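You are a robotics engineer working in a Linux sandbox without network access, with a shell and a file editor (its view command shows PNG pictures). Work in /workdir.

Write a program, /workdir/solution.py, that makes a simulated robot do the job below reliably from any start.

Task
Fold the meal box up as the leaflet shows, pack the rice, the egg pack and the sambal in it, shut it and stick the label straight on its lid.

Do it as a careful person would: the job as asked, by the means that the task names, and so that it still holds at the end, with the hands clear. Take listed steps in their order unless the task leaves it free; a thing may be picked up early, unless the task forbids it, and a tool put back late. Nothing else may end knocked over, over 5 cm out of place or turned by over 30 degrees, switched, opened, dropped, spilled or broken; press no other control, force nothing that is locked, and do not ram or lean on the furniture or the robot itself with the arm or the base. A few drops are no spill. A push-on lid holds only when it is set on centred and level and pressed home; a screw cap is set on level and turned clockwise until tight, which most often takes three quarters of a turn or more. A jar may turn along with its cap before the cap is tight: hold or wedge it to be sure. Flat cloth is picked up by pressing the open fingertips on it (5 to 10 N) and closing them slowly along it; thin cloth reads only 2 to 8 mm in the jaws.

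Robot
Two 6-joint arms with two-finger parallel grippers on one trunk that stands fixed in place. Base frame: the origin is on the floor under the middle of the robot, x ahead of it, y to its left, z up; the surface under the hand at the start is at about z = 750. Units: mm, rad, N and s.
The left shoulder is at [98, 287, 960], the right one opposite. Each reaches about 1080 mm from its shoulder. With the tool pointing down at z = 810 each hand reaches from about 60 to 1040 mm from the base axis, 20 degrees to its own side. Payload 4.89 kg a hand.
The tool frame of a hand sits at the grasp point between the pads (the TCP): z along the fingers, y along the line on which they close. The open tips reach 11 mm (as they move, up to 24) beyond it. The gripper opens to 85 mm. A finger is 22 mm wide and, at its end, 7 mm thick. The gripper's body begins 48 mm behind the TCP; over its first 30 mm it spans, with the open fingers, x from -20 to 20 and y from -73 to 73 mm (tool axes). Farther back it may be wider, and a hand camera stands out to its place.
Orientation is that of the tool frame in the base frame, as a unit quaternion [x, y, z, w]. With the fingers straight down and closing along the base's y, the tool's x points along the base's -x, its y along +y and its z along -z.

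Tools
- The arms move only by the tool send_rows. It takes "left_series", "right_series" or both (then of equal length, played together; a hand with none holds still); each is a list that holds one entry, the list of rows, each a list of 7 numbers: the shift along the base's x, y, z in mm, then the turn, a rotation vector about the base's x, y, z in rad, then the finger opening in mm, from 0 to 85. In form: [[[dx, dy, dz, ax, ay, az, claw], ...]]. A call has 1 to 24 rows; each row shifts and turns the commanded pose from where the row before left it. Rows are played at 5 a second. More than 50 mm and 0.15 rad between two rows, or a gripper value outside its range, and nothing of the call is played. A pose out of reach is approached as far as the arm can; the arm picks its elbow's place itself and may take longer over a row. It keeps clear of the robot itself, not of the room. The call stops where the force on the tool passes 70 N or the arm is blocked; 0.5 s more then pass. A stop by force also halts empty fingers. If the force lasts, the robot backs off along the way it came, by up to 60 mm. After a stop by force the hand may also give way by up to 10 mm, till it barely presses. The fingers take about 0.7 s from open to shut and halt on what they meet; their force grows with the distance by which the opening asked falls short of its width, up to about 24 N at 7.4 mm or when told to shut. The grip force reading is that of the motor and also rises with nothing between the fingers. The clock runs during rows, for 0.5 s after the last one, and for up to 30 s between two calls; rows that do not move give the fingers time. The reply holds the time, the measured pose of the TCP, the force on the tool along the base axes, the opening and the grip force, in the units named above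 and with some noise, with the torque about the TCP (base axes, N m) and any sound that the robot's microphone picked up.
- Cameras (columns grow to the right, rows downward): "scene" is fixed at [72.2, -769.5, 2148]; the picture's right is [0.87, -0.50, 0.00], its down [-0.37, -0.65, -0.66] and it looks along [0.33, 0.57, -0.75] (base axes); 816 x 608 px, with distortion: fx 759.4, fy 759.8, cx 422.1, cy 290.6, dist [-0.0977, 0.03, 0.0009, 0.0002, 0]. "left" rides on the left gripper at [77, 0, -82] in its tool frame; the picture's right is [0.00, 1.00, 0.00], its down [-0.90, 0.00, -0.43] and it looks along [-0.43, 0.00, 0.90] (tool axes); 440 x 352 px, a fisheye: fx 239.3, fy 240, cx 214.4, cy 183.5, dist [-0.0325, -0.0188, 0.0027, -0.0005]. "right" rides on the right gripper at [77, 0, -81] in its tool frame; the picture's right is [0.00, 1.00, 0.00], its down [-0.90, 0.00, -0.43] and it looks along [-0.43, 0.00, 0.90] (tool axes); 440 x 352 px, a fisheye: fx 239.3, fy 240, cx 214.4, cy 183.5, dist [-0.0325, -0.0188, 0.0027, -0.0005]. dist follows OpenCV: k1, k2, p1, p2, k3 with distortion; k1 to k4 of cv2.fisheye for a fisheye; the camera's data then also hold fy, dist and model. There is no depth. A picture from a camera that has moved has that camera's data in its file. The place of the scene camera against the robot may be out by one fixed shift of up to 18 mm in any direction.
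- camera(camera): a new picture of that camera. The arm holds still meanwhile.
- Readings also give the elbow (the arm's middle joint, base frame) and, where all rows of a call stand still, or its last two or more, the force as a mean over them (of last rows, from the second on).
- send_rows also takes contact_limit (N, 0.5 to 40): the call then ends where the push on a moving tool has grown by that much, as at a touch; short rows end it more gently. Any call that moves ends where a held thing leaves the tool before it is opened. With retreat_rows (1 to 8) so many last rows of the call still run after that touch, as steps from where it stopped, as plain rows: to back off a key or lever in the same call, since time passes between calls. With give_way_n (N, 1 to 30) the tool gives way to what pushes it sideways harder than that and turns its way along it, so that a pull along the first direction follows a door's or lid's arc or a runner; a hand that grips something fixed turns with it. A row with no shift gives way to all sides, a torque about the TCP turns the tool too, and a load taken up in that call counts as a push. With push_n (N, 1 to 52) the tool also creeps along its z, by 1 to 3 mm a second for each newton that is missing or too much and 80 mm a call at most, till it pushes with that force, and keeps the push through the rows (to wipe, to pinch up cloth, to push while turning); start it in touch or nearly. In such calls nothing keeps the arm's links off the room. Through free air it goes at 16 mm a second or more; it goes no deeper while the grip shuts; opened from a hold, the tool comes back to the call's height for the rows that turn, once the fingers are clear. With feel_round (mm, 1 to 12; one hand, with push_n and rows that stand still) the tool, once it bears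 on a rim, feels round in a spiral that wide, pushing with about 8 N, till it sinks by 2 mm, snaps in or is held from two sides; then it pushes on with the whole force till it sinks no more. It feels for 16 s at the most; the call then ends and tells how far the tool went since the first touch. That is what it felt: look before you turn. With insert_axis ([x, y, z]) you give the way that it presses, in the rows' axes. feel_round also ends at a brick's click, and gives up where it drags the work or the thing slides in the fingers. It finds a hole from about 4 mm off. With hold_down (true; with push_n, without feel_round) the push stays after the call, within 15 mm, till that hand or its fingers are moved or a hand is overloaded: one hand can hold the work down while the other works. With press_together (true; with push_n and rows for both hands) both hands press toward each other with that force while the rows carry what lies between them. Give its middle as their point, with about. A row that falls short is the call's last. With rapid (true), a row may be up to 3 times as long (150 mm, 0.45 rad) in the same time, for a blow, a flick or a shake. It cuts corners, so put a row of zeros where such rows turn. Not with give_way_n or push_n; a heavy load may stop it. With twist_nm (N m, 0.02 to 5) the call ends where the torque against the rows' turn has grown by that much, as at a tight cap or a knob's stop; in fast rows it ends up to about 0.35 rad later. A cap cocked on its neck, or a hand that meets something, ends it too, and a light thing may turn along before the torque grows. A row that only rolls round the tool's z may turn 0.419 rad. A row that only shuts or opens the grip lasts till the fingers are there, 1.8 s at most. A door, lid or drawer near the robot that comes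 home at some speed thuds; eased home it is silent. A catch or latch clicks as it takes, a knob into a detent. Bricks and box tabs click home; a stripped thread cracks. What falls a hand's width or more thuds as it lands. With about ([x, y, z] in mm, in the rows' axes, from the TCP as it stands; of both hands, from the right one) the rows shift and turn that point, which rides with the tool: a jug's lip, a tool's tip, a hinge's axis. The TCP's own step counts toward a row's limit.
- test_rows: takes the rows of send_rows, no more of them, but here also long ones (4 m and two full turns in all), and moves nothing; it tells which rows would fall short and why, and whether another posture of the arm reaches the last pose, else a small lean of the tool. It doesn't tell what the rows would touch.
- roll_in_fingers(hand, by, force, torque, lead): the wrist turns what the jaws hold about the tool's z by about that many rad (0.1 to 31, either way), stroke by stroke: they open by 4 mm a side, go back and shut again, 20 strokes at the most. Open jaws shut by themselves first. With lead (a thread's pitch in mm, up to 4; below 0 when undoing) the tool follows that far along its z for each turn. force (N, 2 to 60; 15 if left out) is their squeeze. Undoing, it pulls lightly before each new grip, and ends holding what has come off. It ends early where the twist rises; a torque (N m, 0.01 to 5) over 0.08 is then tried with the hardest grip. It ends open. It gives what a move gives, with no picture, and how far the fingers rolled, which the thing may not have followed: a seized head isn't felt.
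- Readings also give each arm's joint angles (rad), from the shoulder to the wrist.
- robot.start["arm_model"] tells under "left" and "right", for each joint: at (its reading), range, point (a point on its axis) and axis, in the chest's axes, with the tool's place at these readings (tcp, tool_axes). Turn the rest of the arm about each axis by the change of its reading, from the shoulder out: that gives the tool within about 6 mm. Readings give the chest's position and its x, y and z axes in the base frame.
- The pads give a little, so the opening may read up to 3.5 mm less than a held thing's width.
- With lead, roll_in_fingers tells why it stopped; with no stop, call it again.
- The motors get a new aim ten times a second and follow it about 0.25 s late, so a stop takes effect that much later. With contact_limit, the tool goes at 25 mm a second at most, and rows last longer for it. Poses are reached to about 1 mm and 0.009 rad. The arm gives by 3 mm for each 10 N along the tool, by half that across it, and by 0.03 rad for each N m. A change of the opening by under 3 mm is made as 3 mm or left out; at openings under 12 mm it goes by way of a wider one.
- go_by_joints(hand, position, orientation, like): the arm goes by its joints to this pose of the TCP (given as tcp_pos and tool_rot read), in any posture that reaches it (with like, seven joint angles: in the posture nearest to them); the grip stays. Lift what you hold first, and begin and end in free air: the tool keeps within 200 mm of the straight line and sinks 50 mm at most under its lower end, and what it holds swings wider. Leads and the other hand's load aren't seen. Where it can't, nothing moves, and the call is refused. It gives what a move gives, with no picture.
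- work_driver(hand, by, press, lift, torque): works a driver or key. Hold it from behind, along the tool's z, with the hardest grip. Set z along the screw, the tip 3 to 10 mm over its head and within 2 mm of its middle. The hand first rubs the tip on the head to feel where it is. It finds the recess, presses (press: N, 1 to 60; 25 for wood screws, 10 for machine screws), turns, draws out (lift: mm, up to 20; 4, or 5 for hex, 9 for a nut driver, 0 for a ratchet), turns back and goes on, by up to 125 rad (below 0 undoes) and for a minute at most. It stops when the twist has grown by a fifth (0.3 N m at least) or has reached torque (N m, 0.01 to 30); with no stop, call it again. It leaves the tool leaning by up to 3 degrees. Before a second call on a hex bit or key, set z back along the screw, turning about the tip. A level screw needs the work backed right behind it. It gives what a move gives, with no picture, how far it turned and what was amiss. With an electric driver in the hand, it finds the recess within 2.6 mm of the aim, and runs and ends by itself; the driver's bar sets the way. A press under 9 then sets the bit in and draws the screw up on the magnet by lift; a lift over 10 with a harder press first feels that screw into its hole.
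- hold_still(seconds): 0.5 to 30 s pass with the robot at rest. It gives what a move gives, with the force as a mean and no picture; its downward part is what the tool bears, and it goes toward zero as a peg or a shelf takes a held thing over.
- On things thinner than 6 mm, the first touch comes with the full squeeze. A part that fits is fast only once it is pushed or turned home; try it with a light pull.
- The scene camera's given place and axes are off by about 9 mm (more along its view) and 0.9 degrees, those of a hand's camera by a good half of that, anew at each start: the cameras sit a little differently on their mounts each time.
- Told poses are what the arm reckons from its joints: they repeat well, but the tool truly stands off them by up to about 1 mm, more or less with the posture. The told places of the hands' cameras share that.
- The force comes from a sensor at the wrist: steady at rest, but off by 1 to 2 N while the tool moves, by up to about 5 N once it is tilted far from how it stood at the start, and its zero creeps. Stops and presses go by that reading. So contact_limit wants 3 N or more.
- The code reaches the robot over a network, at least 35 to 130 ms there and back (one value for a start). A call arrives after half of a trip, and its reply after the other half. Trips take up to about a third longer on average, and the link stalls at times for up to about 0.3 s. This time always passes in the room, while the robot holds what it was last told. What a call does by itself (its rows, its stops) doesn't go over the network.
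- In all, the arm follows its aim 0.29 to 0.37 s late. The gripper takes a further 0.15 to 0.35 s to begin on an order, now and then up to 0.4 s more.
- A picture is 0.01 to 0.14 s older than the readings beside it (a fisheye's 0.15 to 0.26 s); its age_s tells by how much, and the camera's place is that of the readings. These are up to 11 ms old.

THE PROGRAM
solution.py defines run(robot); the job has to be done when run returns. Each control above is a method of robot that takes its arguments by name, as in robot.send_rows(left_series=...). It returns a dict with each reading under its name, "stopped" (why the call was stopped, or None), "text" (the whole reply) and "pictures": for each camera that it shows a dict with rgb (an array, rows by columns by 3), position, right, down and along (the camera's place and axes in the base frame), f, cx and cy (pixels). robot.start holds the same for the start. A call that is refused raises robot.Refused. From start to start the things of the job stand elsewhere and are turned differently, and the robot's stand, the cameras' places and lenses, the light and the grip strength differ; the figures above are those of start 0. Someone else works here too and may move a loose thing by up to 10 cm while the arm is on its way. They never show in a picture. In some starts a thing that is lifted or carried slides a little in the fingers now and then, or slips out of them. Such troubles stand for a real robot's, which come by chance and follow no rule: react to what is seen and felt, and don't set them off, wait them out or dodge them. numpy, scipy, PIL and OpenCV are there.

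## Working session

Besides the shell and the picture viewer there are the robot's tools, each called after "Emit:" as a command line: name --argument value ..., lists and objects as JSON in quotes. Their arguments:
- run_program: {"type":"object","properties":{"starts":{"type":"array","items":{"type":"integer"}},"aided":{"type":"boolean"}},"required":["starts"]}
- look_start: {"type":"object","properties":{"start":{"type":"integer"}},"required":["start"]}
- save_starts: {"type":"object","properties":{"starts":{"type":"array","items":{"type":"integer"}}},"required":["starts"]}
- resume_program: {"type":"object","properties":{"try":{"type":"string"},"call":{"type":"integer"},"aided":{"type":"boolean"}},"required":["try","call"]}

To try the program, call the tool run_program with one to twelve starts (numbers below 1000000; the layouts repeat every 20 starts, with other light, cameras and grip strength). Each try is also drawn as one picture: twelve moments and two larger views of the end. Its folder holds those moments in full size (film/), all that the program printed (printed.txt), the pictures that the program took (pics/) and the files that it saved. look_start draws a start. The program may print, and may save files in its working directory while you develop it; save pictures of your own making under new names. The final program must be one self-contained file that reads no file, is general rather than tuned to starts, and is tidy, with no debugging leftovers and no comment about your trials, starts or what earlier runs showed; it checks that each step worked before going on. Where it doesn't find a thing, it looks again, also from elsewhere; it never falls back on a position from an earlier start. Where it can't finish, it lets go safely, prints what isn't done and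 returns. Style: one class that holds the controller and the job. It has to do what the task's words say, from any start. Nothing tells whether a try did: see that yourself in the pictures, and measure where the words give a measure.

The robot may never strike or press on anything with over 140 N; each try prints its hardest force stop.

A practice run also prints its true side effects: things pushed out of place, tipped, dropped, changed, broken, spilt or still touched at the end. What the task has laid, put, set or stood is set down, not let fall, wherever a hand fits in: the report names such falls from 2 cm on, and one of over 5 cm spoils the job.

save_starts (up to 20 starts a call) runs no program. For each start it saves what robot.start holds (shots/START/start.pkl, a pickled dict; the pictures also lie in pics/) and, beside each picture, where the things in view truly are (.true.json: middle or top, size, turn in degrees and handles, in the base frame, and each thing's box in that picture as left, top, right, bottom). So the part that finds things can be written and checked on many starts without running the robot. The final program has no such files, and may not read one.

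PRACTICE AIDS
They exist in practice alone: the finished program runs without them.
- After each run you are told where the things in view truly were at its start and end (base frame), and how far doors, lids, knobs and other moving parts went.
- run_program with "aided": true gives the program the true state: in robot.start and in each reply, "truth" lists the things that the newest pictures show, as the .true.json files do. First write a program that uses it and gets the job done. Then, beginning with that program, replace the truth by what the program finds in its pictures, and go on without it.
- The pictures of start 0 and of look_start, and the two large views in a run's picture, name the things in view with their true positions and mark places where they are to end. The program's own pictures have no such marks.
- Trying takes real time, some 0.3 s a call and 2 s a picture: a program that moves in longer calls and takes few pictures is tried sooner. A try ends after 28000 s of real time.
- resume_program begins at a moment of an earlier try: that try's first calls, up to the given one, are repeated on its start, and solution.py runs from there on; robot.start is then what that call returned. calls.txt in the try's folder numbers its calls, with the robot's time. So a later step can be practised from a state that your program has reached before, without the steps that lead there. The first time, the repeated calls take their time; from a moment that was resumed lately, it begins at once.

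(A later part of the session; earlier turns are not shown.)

Emit:
run_program --starts '[304,305,308,312,314,315,317,318,309,316,303,311]'

```text
start 304: the program ran to its end; ended at 789 s after 504 calls; force stops 0; side effects: none; picture: runs/072_start304/film.png
truly, at the start (base frame, mm): meal box middle [539.0, 93.0, 751.0], turned -85.0 degrees; rice middle [567.0, 423.0, 768.0], turned -104.0 degrees; meal box inside top [543.0, 94.0, 753.0], turned -85.0 degrees; egg pack middle [650.0, 401.0, 768.0], turned -104.0 degrees; sambal middle [727.0, 381.0, 767.0], turned -104.0 degrees; label middle [629.0, -336.0, 825.0], turned -57.0 degrees; meal box right wall top middle [553.0, -81.0, 751.0], turned to 0.0 degrees (shut 90.0, open 0.0); meal box right outer wall middle [550.0, -41.0, 751.0], turned to -0.0 degrees (shut 90.0, open 0.0); meal box right inner wall middle [556.0, -120.0, 751.0], turned to 0.0 degrees (shut 90.0, open 0.0); meal box right back ear middle [644.0, -21.0, 751.0], turned to 0.0 degrees (shut 90.0, open 0.0); meal box right front ear middle [454.0, -36.0, 751.0], turned to -0.0 degrees (shut 90.0, open 0.0); meal board middle [654.0, 400.0, 765.0], turned -104.0 degrees; meal box back wall middle [636.0, 101.0, 751.0], turned to -0.0 degrees (shut 90.0, open 0.0); meal box front wall middle [443.0, 86.0, 751.0], turned to 0.0 degrees (shut 90.0, open 0.0); meal box right lid wing middle [740.0, -5.0, 751.0], turned to 0.0 degrees (shut 90.0, open 0.0); label feeder middle [660.0, -316.0, 787.0], turned -57.0 degrees
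truly, at the end (base frame, mm): label middle [552.0, 30.0, 824.0], turned -92.0 degrees; meal box left wall top middle [557.0, 147.0, 825.0], turned to 88.6 degrees (shut 90.0, open 0.0); meal box right wall top middle [549.0, -44.0, 825.0], turned to 88.4 degrees (shut 90.0, open 0.0); meal box left outer wall middle [557.0, 150.0, 788.0], turned to 89.6 degrees (shut 90.0, open 0.0); meal box left lid wing middle [558.0, 139.0, 795.0], turned to 89.2 degrees (shut 90.0, open 0.0); meal box right outer wall middle [548.0, -47.0, 788.0], turned to 89.6 degrees (shut 90.0, open 0.0); meal box right lid wing middle [551.0, -36.0, 795.0], turned to 89.2 degrees (shut 90.0, open 0.0); meal box left inner wall middle [557.0, 143.0, 789.0], turned to 90.8 degrees (shut 90.0, open 0.0); meal box right inner wall middle [549.0, -40.0, 789.0], turned to 91.0 degrees (shut 90.0, open 0.0); label feeder middle [660.0, -316.0, 787.0], turned -57.0 degrees; meal board middle [654.0, 400.0, 765.0], turned -104.0 degrees; meal box lid middle [553.0, 52.0, 822.0], turned to 91.5 degrees (shut 90.0, open 0.0); meal box front wall middle [492.0, 54.0, 788.0], turned to 89.4 degrees (shut 90.0, open 0.0); meal box tuck flap middle [495.0, 54.0, 787.0], turned to 88.1 degrees (shut 90.0, open 0.0)
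truly, parts that move: meal box right wall top turns from 90 (shut) to 0 (open) degrees: 0 at the start, -0.6 to 89.3 on the way, 88.4 at the end; meal box right outer wall turns from 90 (shut) to 0 (open) degrees: -0 at the start, -0.3 to 90.4 on the way, 89.6 at the end; meal box right inner wall turns from 90 (shut) to 0 (open) degrees: 0 at the start, 0 to 136.8 on the way, 91 at the end; meal box right back ear turns from 90 (shut) to 0 (open) degrees: 0 at the start, -40.8 to 148.7 on the way, 89.5 at the end; meal box right front ear turns from 90 (shut) to 0 (open) degrees: -0 at the start, -10.4 to 151.2 on the way, 89.5 at the end; meal box back wall turns from 90 (shut) to 0 (open) degrees: -0 at the start, -0 to 151.9 on the way, 90.8 at the end; meal box front wall turns from 90 (shut) to 0 (open) degrees: 0 at the start, 0 to 148.7 on the way, 89.4 at the end; meal box right lid wing turns from 90 (shut) to 0 (open) degrees: 0 at the start, 0 to 149.6 on the way, 89.2 at the end
The label lies 2 mm and 0.3 degrees from its place.
The box is packed, shut and labelled.

start 305: the program ran to its end; ended at 830 s after 499 calls; force stops 0; side effects: none; picture: runs/072_start305/film.png
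truly, at the start (base frame, mm): meal box middle [585.0, 34.0, 751.0], turned -77.0 degrees; rice middle [791.0, 365.0, 768.0], turned 69.0 degrees; meal box inside top [589.0, 35.0, 753.0], turned -77.0 degrees; egg pack middle [712.0, 396.0, 768.0], turned 69.0 degrees; sambal middle [637.0, 425.0, 767.0], turned 69.0 degrees; label middle [692.0, -321.0, 825.0], turned -104.0 degrees; meal box right front ear middle [521.0, -107.0, 751.0], turned to -0.0 degrees (shut 90.0, open 0.0); meal box right outer wall middle [617.0, -97.0, 751.0], turned to -0.0 degrees (shut 90.0, open 0.0); meal box right wall top middle [626.0, -136.0, 751.0], turned to 0.0 degrees (shut 90.0, open 0.0); meal box right inner wall middle [635.0, -174.0, 751.0], turned to 0.0 degrees (shut 90.0, open 0.0); meal box front wall middle [491.0, 11.0, 751.0], turned to 0.0 degrees (shut 90.0, open 0.0); meal box right back ear middle [707.0, -62.0, 751.0], turned to 0.0 degrees (shut 90.0, open 0.0); meal board middle [707.0, 398.0, 765.0], turned 69.0 degrees; meal box back wall middle [680.0, 57.0, 751.0], turned to -0.0 degrees (shut 90.0, open 0.0); label feeder middle [728.0, -330.0, 787.0], turned -104.0 degrees; meal box left inner wall middle [535.0, 242.0, 751.0], turned to 0.0 degrees (shut 90.0, open 0.0)
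truly, at the end (base frame, mm): label middle [596.0, 33.0, 824.0], turned -88.0 degrees; meal box right wall top middle [598.0, -43.0, 824.0], turned to 92.9 degrees (shut 90.0, open 0.0); meal box left wall top middle [588.0, 147.0, 824.0], turned to 92.2 degrees (shut 90.0, open 0.0); meal box right outer wall middle [598.0, -46.0, 788.0], turned to 89.6 degrees (shut 90.0, open 0.0); meal box right lid wing middle [599.0, -35.0, 795.0], turned to 89.2 degrees (shut 90.0, open 0.0); meal box right inner wall middle [598.0, -39.0, 788.0], turned to 86.5 degrees (shut 90.0, open 0.0); meal box left outer wall middle [588.0, 151.0, 788.0], turned to 89.6 degrees (shut 90.0, open 0.0); meal box left lid wing middle [590.0, 140.0, 795.0], turned to 89.2 degrees (shut 90.0, open 0.0); meal box left inner wall middle [588.0, 144.0, 788.0], turned to 87.2 degrees (shut 90.0, open 0.0); label feeder middle [728.0, -330.0, 787.0], turned -104.0 degrees; meal board middle [707.0, 398.0, 765.0], turned 69.0 degrees; meal box lid middle [593.0, 52.0, 822.0], turned to 91.5 degrees (shut 90.0, open 0.0); meal box front wall middle [532.0, 49.0, 788.0], turned to 89.4 degrees (shut 90.0, open 0.0)
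truly, parts that move: meal box right front ear turns from 90 (shut) to 0 (open) degrees: -0 at the start, -26 to 153 on the way, 89.5 at the end; meal box right outer wall turns from 90 (shut) to 0 (open) degrees: -0 at the start, -0.3 to 90.3 on the way, 89.6 at the end; meal box right wall top turns from 90 (shut) to 0 (open) degrees: 0 at the start, -0.6 to 94.3 on the way, 92.9 at the end; meal box right inner wall turns from 90 (shut) to 0 (open) degrees: 0 at the start, 0 to 137.2 on the way, 86.5 at the end; meal box front wall turns from 90 (shut) to 0 (open) degrees: 0 at the start, 0 to 147.7 on the way, 89.4 at the end; meal box right back ear turns from 90 (shut) to 0 (open) degrees: 0 at the start, -40.6 to 151.6 on the way, 89.6 at the end; meal box back wall turns from 90 (shut) to 0 (open) degrees: -0 at the start, -0 to 151.9 on the way, 90.8 at the end; meal box left inner wall turns from 90 (shut) to 0 (open) degrees: 0 at the start, 0 to 134 on the way, 87.2 at the end
The label lies 1 mm and 1.3 degrees from its place.
The box is packed, shut and labelled.

start 308: the program ran to its end; ended at 826 s after 530 calls; force stops 1, the hardest at 70 N; side effects: none; picture: runs/072_start308/film.png
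truly, at the start (base frame, mm): meal box middle [515.0, 74.0, 751.0], turned -90.0 degrees; rice middle [590.0, 389.0, 768.0], turned -111.0 degrees; meal box inside top [519.0, 74.0, 753.0], turned -90.0 degrees; egg pack middle [669.0, 359.0, 768.0], turned -111.0 degrees; sambal middle [744.0, 330.0, 767.0], turned -111.0 degrees; label middle [596.0, -317.0, 825.0], turned -68.0 degrees; meal box right outer wall middle [514.0, -61.0, 751.0], turned to -0.0 degrees (shut 90.0, open 0.0); meal box right back ear middle [610.0, -49.0, 751.0], turned to 0.0 degrees (shut 90.0, open 0.0); meal box right wall top middle [514.0, -101.0, 751.0], turned to 0.0 degrees (shut 90.0, open 0.0); meal box right inner wall middle [513.0, -140.0, 751.0], turned to 0.0 degrees (shut 90.0, open 0.0); meal box left inner wall middle [516.0, 288.0, 751.0], turned to 0.0 degrees (shut 90.0, open 0.0); meal box right front ear middle [418.0, -48.0, 751.0], turned to -0.0 degrees (shut 90.0, open 0.0); meal box back wall middle [612.0, 73.0, 751.0], turned to -0.0 degrees (shut 90.0, open 0.0); meal box right lid wing middle [706.0, -41.0, 751.0], turned to 0.0 degrees (shut 90.0, open 0.0); meal box left wall top middle [516.0, 249.0, 751.0], turned to 0.0 degrees (shut 90.0, open 0.0); meal box left outer wall middle [515.0, 209.0, 751.0], turned to -0.0 degrees (shut 90.0, open 0.0)
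truly, at the end (base frame, mm): label middle [519.0, 0.0, 824.0], turned -97.0 degrees; meal box right wall top middle [510.0, -76.0, 824.0], turned to 93.0 degrees (shut 90.0, open 0.0); meal box left wall top middle [531.0, 113.0, 824.0], turned to 92.4 degrees (shut 90.0, open 0.0); meal box right outer wall middle [510.0, -79.0, 788.0], turned to 89.6 degrees (shut 90.0, open 0.0); meal box left outer wall middle [532.0, 117.0, 788.0], turned to 89.6 degrees (shut 90.0, open 0.0); meal box right lid wing middle [513.0, -68.0, 795.0], turned to 89.2 degrees (shut 90.0, open 0.0); meal box left lid wing middle [532.0, 105.0, 795.0], turned to 89.2 degrees (shut 90.0, open 0.0); meal box right inner wall middle [511.0, -72.0, 788.0], turned to 86.4 degrees (shut 90.0, open 0.0); meal box left inner wall middle [531.0, 110.0, 788.0], turned to 87.1 degrees (shut 90.0, open 0.0); label feeder middle [630.0, -303.0, 787.0], turned -68.0 degrees; meal board middle [674.0, 357.0, 765.0], turned -111.0 degrees; meal box lid middle [521.0, 19.0, 822.0], turned to 91.5 degrees (shut 90.0, open 0.0); meal box front wall middle [460.0, 25.0, 788.0], turned to 89.4 degrees (shut 90.0, open 0.0); meal box back wall middle [580.0, 12.0, 788.0], turned to 90.8 degrees (shut 90.0, open 0.0)
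truly, parts that move: meal box right outer wall turns from 90 (shut) to 0 (open) degrees: -0 at the start, -0.3 to 90.3 on the way, 89.6 at the end; meal box right back ear turns from 90 (shut) to 0 (open) degrees: 0 at the start, -41.6 to 152.8 on the way, 89.6 at the end; meal box right wall top turns from 90 (shut) to 0 (open) degrees: 0 at the start, -0.5 to 94.4 on the way, 93 at the end; meal box right inner wall turns from 90 (shut) to 0 (open) degrees: 0 at the start, 0 to 136.4 on the way, 86.4 at the end; meal box left inner wall turns from 90 (shut) to 0 (open) degrees: 0 at the start, -0.1 to 136.5 on the way, 87.1 at the end; meal box right front ear turns from 90 (shut) to 0 (open) degrees: -0 at the start, -11 to 149.7 on the way, 89.5 at the end; meal box back wall turns from 90 (shut) to 0 (open) degrees: -0 at the start, -0 to 152.2 on the way, 90.8 at the end; meal box right lid wing turns from 90 (shut) to 0 (open) degrees: 0 at the start, 0 to 150.7 on the way, 89.2 at the end
Trouble (lift the front wall): stopped in row 3 (left hand): the force on the tool passed its limit at 70 N (the readings are from after the stop); the commanded pose is now the measured one
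Trouble (lift the front wall): the front stands at 0 degrees
The label lies 1 mm and 0.9 degrees from its place.
The box is packed, shut and labelled.

start 312: the program ran to its end; ended at 823 s after 513 calls; force stops 0; side effects: none; picture: runs/072_start312/film.png
truly, at the start (base frame, mm): meal box middle [535.0, 25.0, 751.0], turned -100.0 degrees; rice middle [653.0, 402.0, 768.0], turned 75.0 degrees; meal box inside top [539.0, 24.0, 753.0], turned -100.0 degrees; egg pack middle [571.0, 424.0, 768.0], turned 75.0 degrees; sambal middle [494.0, 445.0, 767.0], turned 75.0 degrees; label middle [678.0, -277.0, 825.0], turned -104.0 degrees; meal box right outer wall middle [513.0, -108.0, 751.0], turned to -0.0 degrees (shut 90.0, open 0.0); meal box right wall top middle [506.0, -148.0, 751.0], turned to 0.0 degrees (shut 90.0, open 0.0); meal box right back ear middle [609.0, -112.0, 751.0], turned to 0.0 degrees (shut 90.0, open 0.0); meal box right inner wall middle [500.0, -186.0, 751.0], turned to 0.0 degrees (shut 90.0, open 0.0); meal box right front ear middle [421.0, -80.0, 751.0], turned to -0.0 degrees (shut 90.0, open 0.0); meal box back wall middle [631.0, 9.0, 751.0], turned to -0.0 degrees (shut 90.0, open 0.0); meal box right lid wing middle [706.0, -120.0, 751.0], turned to 0.0 degrees (shut 90.0, open 0.0); meal board middle [566.0, 426.0, 765.0], turned 75.0 degrees; meal box front wall middle [440.0, 41.0, 751.0], turned to 0.0 degrees (shut 90.0, open 0.0); label feeder middle [714.0, -286.0, 787.0], turned -104.0 degrees
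truly, at the end (base frame, mm): label middle [538.0, 21.0, 824.0], turned -92.0 degrees; meal box left wall top middle [541.0, 135.0, 824.0], turned to 92.5 degrees (shut 90.0, open 0.0); meal box right wall top middle [535.0, -55.0, 824.0], turned to 93.0 degrees (shut 90.0, open 0.0); meal box left outer wall middle [541.0, 139.0, 788.0], turned to 89.6 degrees (shut 90.0, open 0.0); meal box right outer wall middle [535.0, -58.0, 788.0], turned to 89.6 degrees (shut 90.0, open 0.0); meal box left lid wing middle [543.0, 127.0, 795.0], turned to 89.2 degrees (shut 90.0, open 0.0); meal box right lid wing middle [537.0, -47.0, 795.0], turned to 89.2 degrees (shut 90.0, open 0.0); meal box left inner wall middle [541.0, 132.0, 788.0], turned to 87.0 degrees (shut 90.0, open 0.0); meal box right inner wall middle [535.0, -51.0, 788.0], turned to 86.4 degrees (shut 90.0, open 0.0); meal board middle [566.0, 426.0, 765.0], turned 75.0 degrees; label feeder middle [714.0, -286.0, 787.0], turned -104.0 degrees; meal box lid middle [539.0, 40.0, 822.0], turned to 91.5 degrees (shut 90.0, open 0.0); meal box front wall middle [477.0, 42.0, 788.0], turned to 89.4 degrees (shut 90.0, open 0.0); meal box tuck flap middle [480.0, 42.0, 787.0], turned to 88.1 degrees (shut 90.0, open 0.0); meal box back wall middle [598.0, 38.0, 788.0], turned to 90.8 degrees (shut 90.0, open 0.0)
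truly, parts that move: meal box right outer wall turns from 90 (shut) to 0 (open) degrees: -0 at the start, -0 to 90.3 on the way, 89.6 at the end; meal box right wall top turns from 90 (shut) to 0 (open) degrees: 0 at the start, -0.4 to 94.2 on the way, 93 at the end; meal box right back ear turns from 90 (shut) to 0 (open) degrees: 0 at the start, -40.1 to 150.3 on the way, 89.6 at the end; meal box right inner wall turns from 90 (shut) to 0 (open) degrees: 0 at the start, 0 to 136.5 on the way, 86.4 at the end; meal box right front ear turns from 90 (shut) to 0 (open) degrees: -0 at the start, -11.6 to 150.9 on the way, 89.5 at the end; meal box back wall turns from 90 (shut) to 0 (open) degrees: -0 at the start, -0 to 151.8 on the way, 90.8 at the end; meal box right lid wing turns from 90 (shut) to 0 (open) degrees: 0 at the start, 0 to 150 on the way, 89.2 at the end; meal box front wall turns from 90 (shut) to 0 (open) degrees: 0 at the start, 0 to 149.3 on the way, 89.4 at the end
The label lies 2 mm and 0.8 degrees from its place.
The box is packed, shut and labelled.

start 314: the program ran to its end; ended at 796 s after 499 calls; force stops 0; side effects: none; picture: runs/072_start314/film.png
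truly, at the start (base frame, mm): meal box middle [546.0, -25.0, 751.0], turned -63.0 degrees; rice middle [682.0, 287.0, 768.0], turned -7.0 degrees; meal box inside top [549.0, -23.0, 753.0], turned -63.0 degrees; egg pack middle [692.0, 371.0, 768.0], turned -7.0 degrees; sambal middle [702.0, 451.0, 767.0], turned -7.0 degrees; label middle [680.0, -339.0, 825.0], turned -69.0 degrees; meal box right outer wall middle [607.0, -145.0, 751.0], turned to -0.0 degrees (shut 90.0, open 0.0); meal box right wall top middle [625.0, -181.0, 751.0], turned to 0.0 degrees (shut 90.0, open 0.0); meal box right front ear middle [516.0, -177.0, 751.0], turned to -0.0 degrees (shut 90.0, open 0.0); meal box right inner wall middle [643.0, -216.0, 751.0], turned to 0.0 degrees (shut 90.0, open 0.0); meal box right back ear middle [686.0, -90.0, 751.0], turned to 0.0 degrees (shut 90.0, open 0.0); meal box front wall middle [460.0, -68.0, 751.0], turned to 0.0 degrees (shut 90.0, open 0.0); meal box back wall middle [632.0, 19.0, 751.0], turned to -0.0 degrees (shut 90.0, open 0.0); meal board middle [693.0, 376.0, 765.0], turned -7.0 degrees; label feeder middle [714.0, -325.0, 787.0], turned -69.0 degrees; meal box right lid wing middle [769.0, -40.0, 751.0], turned to 0.0 degrees (shut 90.0, open 0.0)
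truly, at the end (base frame, mm): label middle [526.0, -60.0, 824.0], turned -91.0 degrees; meal box right wall top middle [525.0, -135.0, 824.0], turned to 93.0 degrees (shut 90.0, open 0.0); meal box left wall top middle [525.0, 55.0, 824.0], turned to 92.8 degrees (shut 90.0, open 0.0); meal box right outer wall middle [525.0, -139.0, 788.0], turned to 89.6 degrees (shut 90.0, open 0.0); meal box left outer wall middle [525.0, 58.0, 788.0], turned to 89.6 degrees (shut 90.0, open 0.0); meal box right lid wing middle [526.0, -127.0, 795.0], turned to 89.2 degrees (shut 90.0, open 0.0); meal box right inner wall middle [525.0, -131.0, 788.0], turned to 86.4 degrees (shut 90.0, open 0.0); meal box left inner wall middle [525.0, 51.0, 788.0], turned to 86.7 degrees (shut 90.0, open 0.0); label feeder middle [714.0, -325.0, 787.0], turned -69.0 degrees; meal box lid middle [526.0, -40.0, 822.0], turned to 91.5 degrees (shut 90.0, open 0.0); meal box front wall middle [464.0, -40.0, 788.0], turned to 89.4 degrees (shut 90.0, open 0.0); meal box tuck flap middle [467.0, -40.0, 787.0], turned to 88.1 degrees (shut 90.0, open 0.0); meal box back wall middle [585.0, -40.0, 788.0], turned to 90.8 degrees (shut 90.0, open 0.0); meal board middle [693.0, 376.0, 765.0], turned -7.0 degrees
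truly, parts that move: meal box right outer wall turns from 90 (shut) to 0 (open) degrees: -0 at the start, -0.3 to 90.3 on the way, 89.6 at the end; meal box right wall top turns from 90 (shut) to 0 (open) degrees: 0 at the start, -0.3 to 94.2 on the way, 93 at the end; meal box right front ear turns from 90 (shut) to 0 (open) degrees: -0 at the start, -28 to 153.1 on the way, 89.5 at the end; meal box right inner wall turns from 90 (shut) to 0 (open) degrees: 0 at the start, 0 to 137.3 on the way, 86.4 at the end; meal box right back ear turns from 90 (shut) to 0 (open) degrees: 0 at the start, -44 to 151.4 on the way, 89.6 at the end; meal box front wall turns from 90 (shut) to 0 (open) degrees: 0 at the start, 0 to 148.7 on the way, 89.4 at the end; meal box back wall turns from 90 (shut) to 0 (open) degrees: -0 at the start, -0 to 152.8 on the way, 90.8 at the end; meal box right lid wing turns from 90 (shut) to 0 (open) degrees: 0 at the start, -0.1 to 149.2 on the way, 89.2 at the end
The label lies 0 mm and 1.0 degrees from its place.
The box is packed, shut and labelled.

start 315: the program ran to its end; ended at 808 s after 515 calls; force stops 1, the hardest at 70 N; side effects: none; picture: runs/072_start315/film.png
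truly, at the start (base frame, mm): meal box middle [546.0, 10.0, 751.0], turned -82.0 degrees; rice middle [755.0, 400.0, 768.0], turned 80.0 degrees; meal box inside top [550.0, 10.0, 753.0], turned -82.0 degrees; egg pack middle [671.0, 415.0, 768.0], turned 80.0 degrees; sambal middle [593.0, 429.0, 767.0], turned 80.0 degrees; label middle [631.0, -329.0, 825.0], turned -74.0 degrees; meal board middle [666.0, 416.0, 765.0], turned 80.0 degrees; meal box right outer wall middle [564.0, -124.0, 751.0], turned to -0.0 degrees (shut 90.0, open 0.0); meal box back wall middle [642.0, 23.0, 751.0], turned to -0.0 degrees (shut 90.0, open 0.0); meal box right back ear middle [657.0, -98.0, 751.0], turned to 0.0 degrees (shut 90.0, open 0.0); meal box right wall top middle [570.0, -164.0, 751.0], turned to 0.0 degrees (shut 90.0, open 0.0); meal box front wall middle [450.0, -4.0, 751.0], turned to 0.0 degrees (shut 90.0, open 0.0); meal box right front ear middle [468.0, -124.0, 751.0], turned to -0.0 degrees (shut 90.0, open 0.0); meal box right inner wall middle [575.0, -202.0, 751.0], turned to 0.0 degrees (shut 90.0, open 0.0); meal box left outer wall middle [528.0, 143.0, 751.0], turned to -0.0 degrees (shut 90.0, open 0.0); meal box right lid wing middle [752.0, -77.0, 751.0], turned to 0.0 degrees (shut 90.0, open 0.0)
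truly, at the end (base frame, mm): label middle [536.0, 2.0, 824.0], turned -90.0 degrees; meal box right wall top middle [535.0, -73.0, 824.0], turned to 91.4 degrees (shut 90.0, open 0.0); meal box left wall top middle [535.0, 117.0, 824.0], turned to 92.4 degrees (shut 90.0, open 0.0); meal box right outer wall middle [535.0, -77.0, 788.0], turned to 89.6 degrees (shut 90.0, open 0.0); meal box left outer wall middle [535.0, 120.0, 788.0], turned to 89.6 degrees (shut 90.0, open 0.0); meal box right lid wing middle [537.0, -65.0, 795.0], turned to 89.2 degrees (shut 90.0, open 0.0); meal box left lid wing middle [537.0, 109.0, 795.0], turned to 89.2 degrees (shut 90.0, open 0.0); meal box right inner wall middle [535.0, -69.0, 788.0], turned to 88.0 degrees (shut 90.0, open 0.0); meal box left inner wall middle [535.0, 113.0, 788.0], turned to 87.0 degrees (shut 90.0, open 0.0); label feeder middle [667.0, -319.0, 787.0], turned -74.0 degrees; meal box lid middle [536.0, 22.0, 822.0], turned to 91.5 degrees (shut 90.0, open 0.0); meal board middle [666.0, 416.0, 765.0], turned 80.0 degrees; meal box front wall middle [474.0, 22.0, 788.0], turned to 89.4 degrees (shut 90.0, open 0.0); meal box back wall middle [595.0, 22.0, 788.0], turned to 90.8 degrees (shut 90.0, open 0.0)
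truly, parts that move: meal box right outer wall turns from 90 (shut) to 0 (open) degrees: -0 at the start, -0.3 to 90.4 on the way, 89.6 at the end; meal box back wall turns from 90 (shut) to 0 (open) degrees: -0 at the start, -0 to 152.8 on the way, 90.8 at the end; meal box right back ear turns from 90 (shut) to 0 (open) degrees: 0 at the start, -43.6 to 151.1 on the way, 89.5 at the end; meal box right wall top turns from 90 (shut) to 0 (open) degrees: 0 at the start, -0.5 to 92.9 on the way, 91.4 at the end; meal box front wall turns from 90 (shut) to 0 (open) degrees: 0 at the start, 0 to 148.2 on the way, 89.4 at the end; meal box right front ear turns from 90 (shut) to 0 (open) degrees: -0 at the start, -27.6 to 149.4 on the way, 89.5 at the end; meal box right inner wall turns from 90 (shut) to 0 (open) degrees: 0 at the start, 0 to 136.9 on the way, 88 at the end; meal box left outer wall turns from 90 (shut) to 0 (open) degrees: -0 at the start, -0.1 to 90.3 on the way, 89.6 at the end
Trouble (lock the right wall): a pose is out of reach
The label lies 1 mm and 0.2 degrees from its place.
The box is packed, shut and labelled.

start 317: the program ran to its end; ended at 895 s after 583 calls; force stops 0; side effects: none; picture: runs/072_start317/film.png
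truly, at the start (base frame, mm): meal box middle [429.0, 26.0, 751.0], turned -85.0 degrees; rice middle [709.0, 490.0, 768.0], turned 129.0 degrees; meal box inside top [433.0, 26.0, 753.0], turned -85.0 degrees; egg pack middle [643.0, 437.0, 768.0], turned 129.0 degrees; sambal middle [580.0, 387.0, 767.0], turned 129.0 degrees; label middle [613.0, -328.0, 825.0], turned -105.0 degrees; meal box right lid wing middle [631.0, -70.0, 751.0], turned to 0.0 degrees (shut 90.0, open 0.0); meal box right back ear middle [536.0, -87.0, 751.0], turned to 0.0 degrees (shut 90.0, open 0.0); meal box lid middle [621.0, 44.0, 751.0], turned to -0.0 degrees (shut 90.0, open 0.0); meal box tuck flap middle [712.0, 52.0, 751.0], turned to -0.0 degrees (shut 90.0, open 0.0); meal box back wall middle [526.0, 35.0, 751.0], turned to -0.0 degrees (shut 90.0, open 0.0); meal box right outer wall middle [442.0, -109.0, 751.0], turned to -0.0 degrees (shut 90.0, open 0.0); meal box right wall top middle [445.0, -148.0, 751.0], turned to 0.0 degrees (shut 90.0, open 0.0); meal box left inner wall middle [409.0, 239.0, 751.0], turned to 0.0 degrees (shut 90.0, open 0.0); meal box right inner wall middle [449.0, -187.0, 751.0], turned to 0.0 degrees (shut 90.0, open 0.0); meal box left lid wing middle [610.0, 158.0, 751.0], turned to 0.0 degrees (shut 90.0, open 0.0)
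truly, at the end (base frame, mm): label middle [613.0, -328.0, 825.0], turned -105.0 degrees; meal box right wall top middle [512.0, -86.0, 824.0], turned to 90.5 degrees (shut 90.0, open 0.0); meal box left wall top middle [524.0, 104.0, 824.0], turned to 92.5 degrees (shut 90.0, open 0.0); meal box right outer wall middle [512.0, -90.0, 788.0], turned to 89.6 degrees (shut 90.0, open 0.0); meal box right lid wing middle [514.0, -79.0, 795.0], turned to 89.2 degrees (shut 90.0, open 0.0); meal box left outer wall middle [524.0, 107.0, 788.0], turned to 89.6 degrees (shut 90.0, open 0.0); meal box right inner wall middle [512.0, -83.0, 788.0], turned to 88.9 degrees (shut 90.0, open 0.0); meal box left lid wing middle [525.0, 96.0, 795.0], turned to 89.2 degrees (shut 90.0, open 0.0); meal box left inner wall middle [523.0, 100.0, 788.0], turned to 87.0 degrees (shut 90.0, open 0.0); label feeder middle [649.0, -338.0, 787.0], turned -105.0 degrees; meal box lid middle [518.0, 9.0, 822.0], turned to 91.2 degrees (shut 90.0, open 0.0); meal board middle [639.0, 434.0, 765.0], turned 129.0 degrees; meal box front wall middle [457.0, 12.0, 788.0], turned to 89.3 degrees (shut 90.0, open 0.0); meal box tuck flap middle [460.0, 12.0, 787.0], turned to 88.5 degrees (shut 90.0, open 0.0); meal box back wall middle [578.0, 5.0, 788.0], turned to 91.0 degrees (shut 90.0, open 0.0)
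truly, parts that move: meal box right lid wing turns from 90 (shut) to 0 (open) degrees: 0 at the start, 0 to 152.5 on the way, 89.2 at the end; meal box right back ear turns from 90 (shut) to 0 (open) degrees: 0 at the start, -39.5 to 154.9 on the way, 89.6 at the end; meal box lid turns from 90 (shut) to 0 (open) degrees: -0 at the start, -2.3 to 91.2 on the way, 91.2 at the end; meal box tuck flap turns from 90 (shut) to 0 (open) degrees: -0 at the start, -1.3 to 117.5 on the way, 88.5 at the end; meal box back wall turns from 90 (shut) to 0 (open) degrees: -0 at the start, -0 to 151.6 on the way, 91 at the end; meal box right outer wall turns from 90 (shut) to 0 (open) degrees: -0 at the start, -0 to 90.3 on the way, 89.6 at the end; meal box right wall top turns from 90 (shut) to 0 (open) degrees: 0 at the start, -0.7 to 91.6 on the way, 90.5 at the end; meal box left inner wall turns from 90 (shut) to 0 (open) degrees: 0 at the start, 0 to 134.8 on the way, 87 at the end
Trouble (lift the back wall): the back stands at 0 degrees
Trouble (stick the label on): the label has been moved
Trouble (stick the label on): the label has been moved
Trouble (stick the label on): the label has been moved
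Trouble (stick the label on): the label has been moved
Not done: stick the label on.

start 318: the program ran to its end; ended at 828 s after 534 calls; force stops 0; side effects: none; picture: runs/072_start318/film.png
truly, at the start (base frame, mm): meal box middle [601.0, -41.0, 751.0], turned -89.0 degrees; rice middle [749.0, 355.0, 768.0], turned 111.0 degrees; meal box inside top [605.0, -41.0, 753.0], turned -89.0 degrees; egg pack middle [670.0, 325.0, 768.0], turned 111.0 degrees; sambal middle [595.0, 296.0, 767.0], turned 111.0 degrees; label middle [636.0, -407.0, 825.0], turned -90.0 degrees; label feeder middle [673.0, -407.0, 787.0], turned -90.0 degrees; meal box right inner wall middle [606.0, -255.0, 751.0], turned to 0.0 degrees (shut 90.0, open 0.0); meal box left inner wall middle [596.0, 173.0, 751.0], turned to 0.0 degrees (shut 90.0, open 0.0); meal board middle [665.0, 323.0, 765.0], turned 111.0 degrees; meal box right back ear middle [699.0, -161.0, 751.0], turned to 0.0 degrees (shut 90.0, open 0.0); meal box right wall top middle [605.0, -216.0, 751.0], turned to 0.0 degrees (shut 90.0, open 0.0); meal box left wall top middle [597.0, 134.0, 751.0], turned to 0.0 degrees (shut 90.0, open 0.0); meal box right lid wing middle [796.0, -151.0, 751.0], turned to 0.0 degrees (shut 90.0, open 0.0); meal box right outer wall middle [604.0, -176.0, 751.0], turned to -0.0 degrees (shut 90.0, open 0.0); meal box left outer wall middle [598.0, 94.0, 751.0], turned to -0.0 degrees (shut 90.0, open 0.0)
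truly, at the end (base frame, mm): label middle [599.0, -3.0, 824.0], turned -90.0 degrees; meal box left wall top middle [600.0, 112.0, 824.0], turned to 92.3 degrees (shut 90.0, open 0.0); meal box right wall top middle [599.0, -78.0, 824.0], turned to 93.0 degrees (shut 90.0, open 0.0); meal box left outer wall middle [600.0, 115.0, 788.0], turned to 89.6 degrees (shut 90.0, open 0.0); meal box right outer wall middle [599.0, -82.0, 788.0], turned to 89.6 degrees (shut 90.0, open 0.0); meal box right lid wing middle [601.0, -70.0, 795.0], turned to 89.2 degrees (shut 90.0, open 0.0); meal box left inner wall middle [600.0, 108.0, 788.0], turned to 87.1 degrees (shut 90.0, open 0.0); meal board middle [665.0, 323.0, 765.0], turned 111.0 degrees; meal box right inner wall middle [599.0, -74.0, 788.0], turned to 86.4 degrees (shut 90.0, open 0.0); label feeder middle [673.0, -407.0, 787.0], turned -90.0 degrees; meal box lid middle [600.0, 17.0, 822.0], turned to 91.5 degrees (shut 90.0, open 0.0); meal box front wall middle [539.0, 17.0, 788.0], turned to 89.4 degrees (shut 90.0, open 0.0); meal box tuck flap middle [542.0, 17.0, 787.0], turned to 88.1 degrees (shut 90.0, open 0.0); meal box back wall middle [660.0, 17.0, 788.0], turned to 90.8 degrees (shut 90.0, open 0.0)
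truly, parts that move: meal box right inner wall turns from 90 (shut) to 0 (open) degrees: 0 at the start, 0 to 137 on the way, 86.4 at the end; meal box left inner wall turns from 90 (shut) to 0 (open) degrees: 0 at the start, 0 to 136.8 on the way, 87.1 at the end; meal box right back ear turns from 90 (shut) to 0 (open) degrees: 0 at the start, -40.1 to 152 on the way, 89.6 at the end; meal box right wall top turns from 90 (shut) to 0 (open) degrees: 0 at the start, -0.6 to 94.3 on the way, 93 at the end; meal box left wall top turns from 90 (shut) to 0 (open) degrees: 0 at the start, -0.5 to 94.3 on the way, 92.3 at the end; meal box right lid wing turns from 90 (shut) to 0 (open) degrees: 0 at the start, 0 to 150.8 on the way, 89.2 at the end; meal box right outer wall turns from 90 (shut) to 0 (open) degrees: -0 at the start, -0.1 to 90.4 on the way, 89.6 at the end; meal box left outer wall turns from 90 (shut) to 0 (open) degrees: -0 at the start, -0.2 to 90.3 on the way, 89.6 at the end
Trouble (pack the egg pack): the egg pack is not held well
The label lies 1 mm and 0.4 degrees from its place.
The box is packed, shut and labelled.

start 309: the program ran to its end; ended at 847 s after 535 calls; force stops 0; side effects: none; picture: runs/072_start309/film.png
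truly, at the start (base frame, mm): meal box middle [561.0, -30.0, 751.0], turned -74.0 degrees; rice middle [478.0, 290.0, 768.0], turned -58.0 degrees; meal box inside top [565.0, -29.0, 753.0], turned -74.0 degrees; egg pack middle [550.0, 335.0, 768.0], turned -58.0 degrees; sambal middle [618.0, 377.0, 767.0], turned -58.0 degrees; label middle [641.0, -390.0, 825.0], turned -103.0 degrees; meal box right inner wall middle [619.0, -236.0, 751.0], turned to 0.0 degrees (shut 90.0, open 0.0); meal box right wall top middle [608.0, -198.0, 751.0], turned to 0.0 degrees (shut 90.0, open 0.0); meal box right outer wall middle [598.0, -160.0, 751.0], turned to -0.0 degrees (shut 90.0, open 0.0); label feeder middle [677.0, -399.0, 787.0], turned -103.0 degrees; meal box right back ear middle [686.0, -122.0, 751.0], turned to 0.0 degrees (shut 90.0, open 0.0); meal box right front ear middle [502.0, -173.0, 751.0], turned to -0.0 degrees (shut 90.0, open 0.0); meal box right lid wing middle [777.0, -88.0, 751.0], turned to 0.0 degrees (shut 90.0, open 0.0); meal board middle [555.0, 337.0, 765.0], turned -58.0 degrees; meal box back wall middle [655.0, -4.0, 751.0], turned to -0.0 degrees (shut 90.0, open 0.0); meal box front wall middle [468.0, -56.0, 751.0], turned to 0.0 degrees (shut 90.0, open 0.0)
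truly, at the end (base frame, mm): label middle [586.0, -33.0, 824.0], turned -91.0 degrees; meal box left wall top middle [586.0, 84.0, 824.0], turned to 92.2 degrees (shut 90.0, open 0.0); meal box right wall top middle [585.0, -107.0, 825.0], turned to 88.0 degrees (shut 90.0, open 0.0); meal box left outer wall middle [586.0, 87.0, 788.0], turned to 89.6 degrees (shut 90.0, open 0.0); meal box right outer wall middle [585.0, -110.0, 788.0], turned to 89.6 degrees (shut 90.0, open 0.0); meal box right lid wing middle [587.0, -99.0, 795.0], turned to 89.2 degrees (shut 90.0, open 0.0); meal box left inner wall middle [586.0, 80.0, 788.0], turned to 87.3 degrees (shut 90.0, open 0.0); meal box right inner wall middle [585.0, -103.0, 789.0], turned to 91.4 degrees (shut 90.0, open 0.0); meal board middle [555.0, 337.0, 765.0], turned -58.0 degrees; label feeder middle [677.0, -399.0, 787.0], turned -103.0 degrees; meal box lid middle [586.0, -11.0, 822.0], turned to 91.5 degrees (shut 90.0, open 0.0); meal box front wall middle [525.0, -11.0, 788.0], turned to 89.4 degrees (shut 90.0, open 0.0); meal box back wall middle [646.0, -12.0, 788.0], turned to 90.8 degrees (shut 90.0, open 0.0)
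truly, parts that move: meal box right inner wall turns from 90 (shut) to 0 (open) degrees: 0 at the start, 0 to 136.7 on the way, 91.4 at the end; meal box right wall top turns from 90 (shut) to 0 (open) degrees: 0 at the start, -0.6 to 89.1 on the way, 88 at the end; meal box right outer wall turns from 90 (shut) to 0 (open) degrees: -0 at the start, -0.3 to 90.4 on the way, 89.6 at the end; meal box right back ear turns from 90 (shut) to 0 (open) degrees: 0 at the start, -41.8 to 152.3 on the way, 89.6 at the end; meal box right front ear turns from 90 (shut) to 0 (open) degrees: -0 at the start, -9.2 to 151.3 on the way, 89.5 at the end; meal box right lid wing turns from 90 (shut) to 0 (open) degrees: 0 at the start, 0 to 150.2 on the way, 89.2 at the end; meal box back wall turns from 90 (shut) to 0 (open) degrees: -0 at the start, -0 to 152.2 on the way, 90.8 at the end; meal box front wall turns from 90 (shut) to 0 (open) degrees: 0 at the start, 0 to 147.8 on the way, 89.4 at the end
Trouble (pack the sambal): the sambal is not held well
The label lies 1 mm and 0.3 degrees from its place.
The box is packed, shut and labelled.

start 316: the program ran to its end; ended at 814 s after 521 calls; force stops 0; side effects: none; picture: runs/072_start316/film.png
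truly, at the start (base frame, mm): meal box middle [612.0, -19.0, 751.0], turned -121.0 degrees; rice middle [686.0, 296.0, 768.0], turned 105.0 degrees; meal box inside top [615.0, -21.0, 753.0], turned -121.0 degrees; egg pack middle [604.0, 273.0, 768.0], turned 105.0 degrees; sambal middle [527.0, 252.0, 767.0], turned 105.0 degrees; label middle [622.0, -443.0, 825.0], turned -91.0 degrees; meal board middle [600.0, 272.0, 765.0], turned 105.0 degrees; meal box right wall top middle [522.0, -169.0, 751.0], turned to 0.0 degrees (shut 90.0, open 0.0); meal box right inner wall middle [502.0, -203.0, 751.0], turned to 0.0 degrees (shut 90.0, open 0.0); meal box right outer wall middle [542.0, -135.0, 751.0], turned to -0.0 degrees (shut 90.0, open 0.0); meal box right back ear middle [631.0, -173.0, 751.0], turned to 0.0 degrees (shut 90.0, open 0.0); meal box right lid wing middle [718.0, -216.0, 751.0], turned to 0.0 degrees (shut 90.0, open 0.0); meal box right front ear middle [467.0, -74.0, 751.0], turned to -0.0 degrees (shut 90.0, open 0.0); meal box back wall middle [695.0, -69.0, 751.0], turned to -0.0 degrees (shut 90.0, open 0.0); meal box left front ear middle [593.0, 135.0, 751.0], turned to -0.0 degrees (shut 90.0, open 0.0); meal box left inner wall middle [722.0, 165.0, 751.0], turned to 0.0 degrees (shut 90.0, open 0.0)
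truly, at the end (base frame, mm): label middle [637.0, -39.0, 824.0], turned -90.0 degrees; meal box right wall top middle [636.0, -115.0, 824.0], turned to 92.9 degrees (shut 90.0, open 0.0); meal box left wall top middle [637.0, 76.0, 824.0], turned to 92.4 degrees (shut 90.0, open 0.0); meal board middle [600.0, 272.0, 765.0], turned 105.0 degrees; meal box right outer wall middle [636.0, -118.0, 788.0], turned to 89.6 degrees (shut 90.0, open 0.0); meal box left outer wall middle [637.0, 79.0, 788.0], turned to 89.6 degrees (shut 90.0, open 0.0); meal box right lid wing middle [638.0, -107.0, 795.0], turned to 89.2 degrees (shut 90.0, open 0.0); meal box right inner wall middle [636.0, -111.0, 788.0], turned to 86.5 degrees (shut 90.0, open 0.0); meal box left inner wall middle [637.0, 72.0, 788.0], turned to 87.1 degrees (shut 90.0, open 0.0); label feeder middle [659.0, -444.0, 787.0], turned -91.0 degrees; meal box lid middle [638.0, -19.0, 822.0], turned to 91.5 degrees (shut 90.0, open 0.0); meal box front wall middle [576.0, -19.0, 788.0], turned to 89.4 degrees (shut 90.0, open 0.0); meal box tuck flap middle [579.0, -19.0, 787.0], turned to 88.1 degrees (shut 90.0, open 0.0); meal box back wall middle [697.0, -20.0, 788.0], turned to 90.8 degrees (shut 90.0, open 0.0)
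truly, parts that move: meal box right wall top turns from 90 (shut) to 0 (open) degrees: 0 at the start, -0.6 to 94.3 on the way, 92.9 at the end; meal box right inner wall turns from 90 (shut) to 0 (open) degrees: 0 at the start, 0 to 136.4 on the way, 86.5 at the end; meal box right outer wall turns from 90 (shut) to 0 (open) degrees: -0 at the start, -0 to 90.4 on the way, 89.6 at the end; meal box right back ear turns from 90 (shut) to 0 (open) degrees: 0 at the start, -39.4 to 149.9 on the way, 89.6 at the end; meal box right lid wing turns from 90 (shut) to 0 (open) degrees: 0 at the start, -0.2 to 149 on the way, 89.2 at the end; meal box right front ear turns from 90 (shut) to 0 (open) degrees: -0 at the start, -9.8 to 154.3 on the way, 89.5 at the end; meal box back wall turns from 90 (shut) to 0 (open) degrees: -0 at the start, -0 to 151.6 on the way, 90.8 at the end; meal box left front ear turns from 90 (shut) to 0 (open) degrees: -0 at the start, -27.2 to 151.7 on the way, 89.5 at the end
Trouble (pack the sambal): the sambal has been moved
The label lies 1 mm and 0.1 degrees from its place.
The box is packed, shut and labelled.

start 303: the program ran to its end; ended at 836 s after 538 calls; force stops 0; side effects: none; picture: runs/072_start303/film.png
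truly, at the start (base frame, mm): meal box middle [642.0, 77.0, 751.0], turned -119.0 degrees; rice middle [561.0, 445.0, 768.0], turned -101.0 degrees; meal box inside top [646.0, 75.0, 753.0], turned -119.0 degrees; egg pack middle [645.0, 429.0, 768.0], turned -101.0 degrees; sambal middle [723.0, 414.0, 767.0], turned -101.0 degrees; label middle [739.0, -235.0, 825.0], turned -75.0 degrees; meal board middle [650.0, 428.0, 765.0], turned -101.0 degrees; meal box left front ear middle [618.0, 230.0, 751.0], turned to -0.0 degrees (shut 90.0, open 0.0); meal box right inner wall middle [539.0, -111.0, 751.0], turned to 0.0 degrees (shut 90.0, open 0.0); meal box right wall top middle [558.0, -76.0, 751.0], turned to 0.0 degrees (shut 90.0, open 0.0); meal box right back ear middle [667.0, -76.0, 751.0], turned to 0.0 degrees (shut 90.0, open 0.0); meal box right outer wall middle [577.0, -41.0, 751.0], turned to -0.0 degrees (shut 90.0, open 0.0); meal box left inner wall middle [746.0, 264.0, 751.0], turned to 0.0 degrees (shut 90.0, open 0.0); meal box left wall top middle [727.0, 230.0, 751.0], turned to 0.0 degrees (shut 90.0, open 0.0); label feeder middle [774.0, -226.0, 787.0], turned -75.0 degrees; meal box left outer wall middle [708.0, 195.0, 751.0], turned to -0.0 degrees (shut 90.0, open 0.0)
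truly, at the end (base frame, mm): label middle [610.0, 33.0, 824.0], turned -95.0 degrees; meal box right wall top middle [602.0, -42.0, 824.0], turned to 93.2 degrees (shut 90.0, open 0.0); meal box left wall top middle [619.0, 148.0, 824.0], turned to 92.5 degrees (shut 90.0, open 0.0); meal box right outer wall middle [602.0, -45.0, 788.0], turned to 89.6 degrees (shut 90.0, open 0.0); meal box right lid wing middle [605.0, -34.0, 795.0], turned to 89.2 degrees (shut 90.0, open 0.0); meal box left outer wall middle [619.0, 151.0, 788.0], turned to 89.6 degrees (shut 90.0, open 0.0); meal box left lid wing middle [620.0, 140.0, 795.0], turned to 89.2 degrees (shut 90.0, open 0.0); meal box right inner wall middle [603.0, -38.0, 788.0], turned to 86.2 degrees (shut 90.0, open 0.0); meal box left inner wall middle [619.0, 144.0, 788.0], turned to 86.9 degrees (shut 90.0, open 0.0); meal board middle [650.0, 428.0, 765.0], turned -101.0 degrees; label feeder middle [774.0, -226.0, 787.0], turned -75.0 degrees; meal box lid middle [611.0, 53.0, 822.0], turned to 91.5 degrees (shut 90.0, open 0.0); meal box front wall middle [550.0, 58.0, 788.0], turned to 89.4 degrees (shut 90.0, open 0.0)
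truly, parts that move: meal box left front ear turns from 90 (shut) to 0 (open) degrees: -0 at the start, -27.8 to 154.2 on the way, 89.5 at the end; meal box right inner wall turns from 90 (shut) to 0 (open) degrees: 0 at the start, 0 to 136.6 on the way, 86.2 at the end; meal box right wall top turns from 90 (shut) to 0 (open) degrees: 0 at the start, -0.5 to 94.3 on the way, 93.2 at the end; meal box right back ear turns from 90 (shut) to 0 (open) degrees: 0 at the start, -38.2 to 149.4 on the way, 89.6 at the end; meal box right outer wall turns from 90 (shut) to 0 (open) degrees: -0 at the start, -0.1 to 90.4 on the way, 89.6 at the end; meal box left inner wall turns from 90 (shut) to 0 (open) degrees: 0 at the start, 0 to 135.7 on the way, 86.9 at the end; meal box left wall top turns from 90 (shut) to 0 (open) degrees: 0 at the start, -0.5 to 94.3 on the way, 92.5 at the end; meal box left outer wall turns from 90 (shut) to 0 (open) degrees: -0 at the start, -0.3 to 90.3 on the way, 89.6 at the end
The label lies 1 mm and 0.1 degrees from its place.
The box is packed, shut and labelled.

start 311: the program ran to its end; ended at 832 s after 547 calls; force stops 0; side effects: none; picture: runs/072_start311/film.png
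truly, at the start (base frame, mm): meal box middle [505.0, -77.0, 751.0], turned -127.0 degrees; rice middle [556.0, 254.0, 768.0], turned 48.0 degrees; meal box inside top [508.0, -80.0, 753.0], turned -127.0 degrees; egg pack middle [492.0, 311.0, 768.0], turned 48.0 degrees; sambal middle [432.0, 364.0, 767.0], turned 48.0 degrees; label middle [624.0, -431.0, 825.0], turned -84.0 degrees; meal board middle [489.0, 314.0, 765.0], turned 48.0 degrees; meal box left inner wall middle [633.0, 94.0, 751.0], turned to 0.0 degrees (shut 90.0, open 0.0); meal box left front ear middle [501.0, 78.0, 751.0], turned to -0.0 degrees (shut 90.0, open 0.0); meal box left wall top middle [609.0, 63.0, 751.0], turned to 0.0 degrees (shut 90.0, open 0.0); meal box left outer wall middle [585.0, 31.0, 751.0], turned to -0.0 degrees (shut 90.0, open 0.0); meal box back wall middle [583.0, -135.0, 751.0], turned to -0.0 degrees (shut 90.0, open 0.0); meal box lid middle [659.0, -192.0, 751.0], turned to -0.0 degrees (shut 90.0, open 0.0); meal box left back ear middle [655.0, -36.0, 751.0], turned to 0.0 degrees (shut 90.0, open 0.0); meal box left lid wing middle [727.0, -100.0, 751.0], turned to 0.0 degrees (shut 90.0, open 0.0); meal box right back ear middle [509.0, -232.0, 751.0], turned to 0.0 degrees (shut 90.0, open 0.0)
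truly, at the end (base frame, mm): meal box middle [508.0, -110.0, 751.0], turned -90.0 degrees; label middle [509.0, -133.0, 824.0], turned -90.0 degrees; meal box right wall top middle [508.0, -205.0, 824.0], turned to 90.4 degrees (shut 90.0, open 0.0); meal box left wall top middle [509.0, -15.0, 825.0], turned to 90.0 degrees (shut 90.0, open 0.0); meal box right outer wall middle [508.0, -208.0, 788.0], turned to 89.6 degrees (shut 90.0, open 0.0); meal box left outer wall middle [509.0, -11.0, 788.0], turned to 89.6 degrees (shut 90.0, open 0.0); meal box right lid wing middle [509.0, -197.0, 795.0], turned to 89.2 degrees (shut 90.0, open 0.0); meal box left lid wing middle [511.0, -22.0, 795.0], turned to 89.2 degrees (shut 90.0, open 0.0); meal box right inner wall middle [508.0, -201.0, 788.0], turned to 89.0 degrees (shut 90.0, open 0.0); meal box left inner wall middle [509.0, -18.0, 789.0], turned to 89.4 degrees (shut 90.0, open 0.0); label feeder middle [661.0, -427.0, 787.0], turned -84.0 degrees; meal box lid middle [509.0, -110.0, 822.0], turned to 91.5 degrees (shut 90.0, open 0.0); meal board middle [489.0, 314.0, 765.0], turned 48.0 degrees; meal box front wall middle [448.0, -109.0, 788.0], turned to 89.4 degrees (shut 90.0, open 0.0); meal box tuck flap middle [451.0, -109.0, 787.0], turned to 88.1 degrees (shut 90.0, open 0.0); meal box back wall middle [568.0, -110.0, 788.0], turned to 90.8 degrees (shut 90.0, open 0.0)
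truly, parts that move: meal box left inner wall turns from 90 (shut) to 0 (open) degrees: 0 at the start, 0 to 135.8 on the way, 89.4 at the end; meal box left front ear turns from 90 (shut) to 0 (open) degrees: -0 at the start, -28.9 to 152.7 on the way, 89.5 at the end; meal box left wall top turns from 90 (shut) to 0 (open) degrees: 0 at the start, -0.4 to 91.4 on the way, 90 at the end; meal box left outer wall turns from 90 (shut) to 0 (open) degrees: -0 at the start, -0.2 to 90.3 on the way, 89.6 at the end; meal box back wall turns from 90 (shut) to 0 (open) degrees: -0 at the start, -0 to 153.3 on the way, 90.8 at the end; meal box lid turns from 90 (shut) to 0 (open) degrees: -0 at the start, -1.2 to 91.5 on the way, 91.5 at the end; meal box left back ear turns from 90 (shut) to 0 (open) degrees: 0 at the start, -45.7 to 149.7 on the way, 89.6 at the end; meal box left lid wing turns from 90 (shut) to 0 (open) degrees: 0 at the start, 0 to 148.8 on the way, 89.2 at the end
The label lies 2 mm and 0.1 degrees from its place.
The box is packed, shut and labelled.
```

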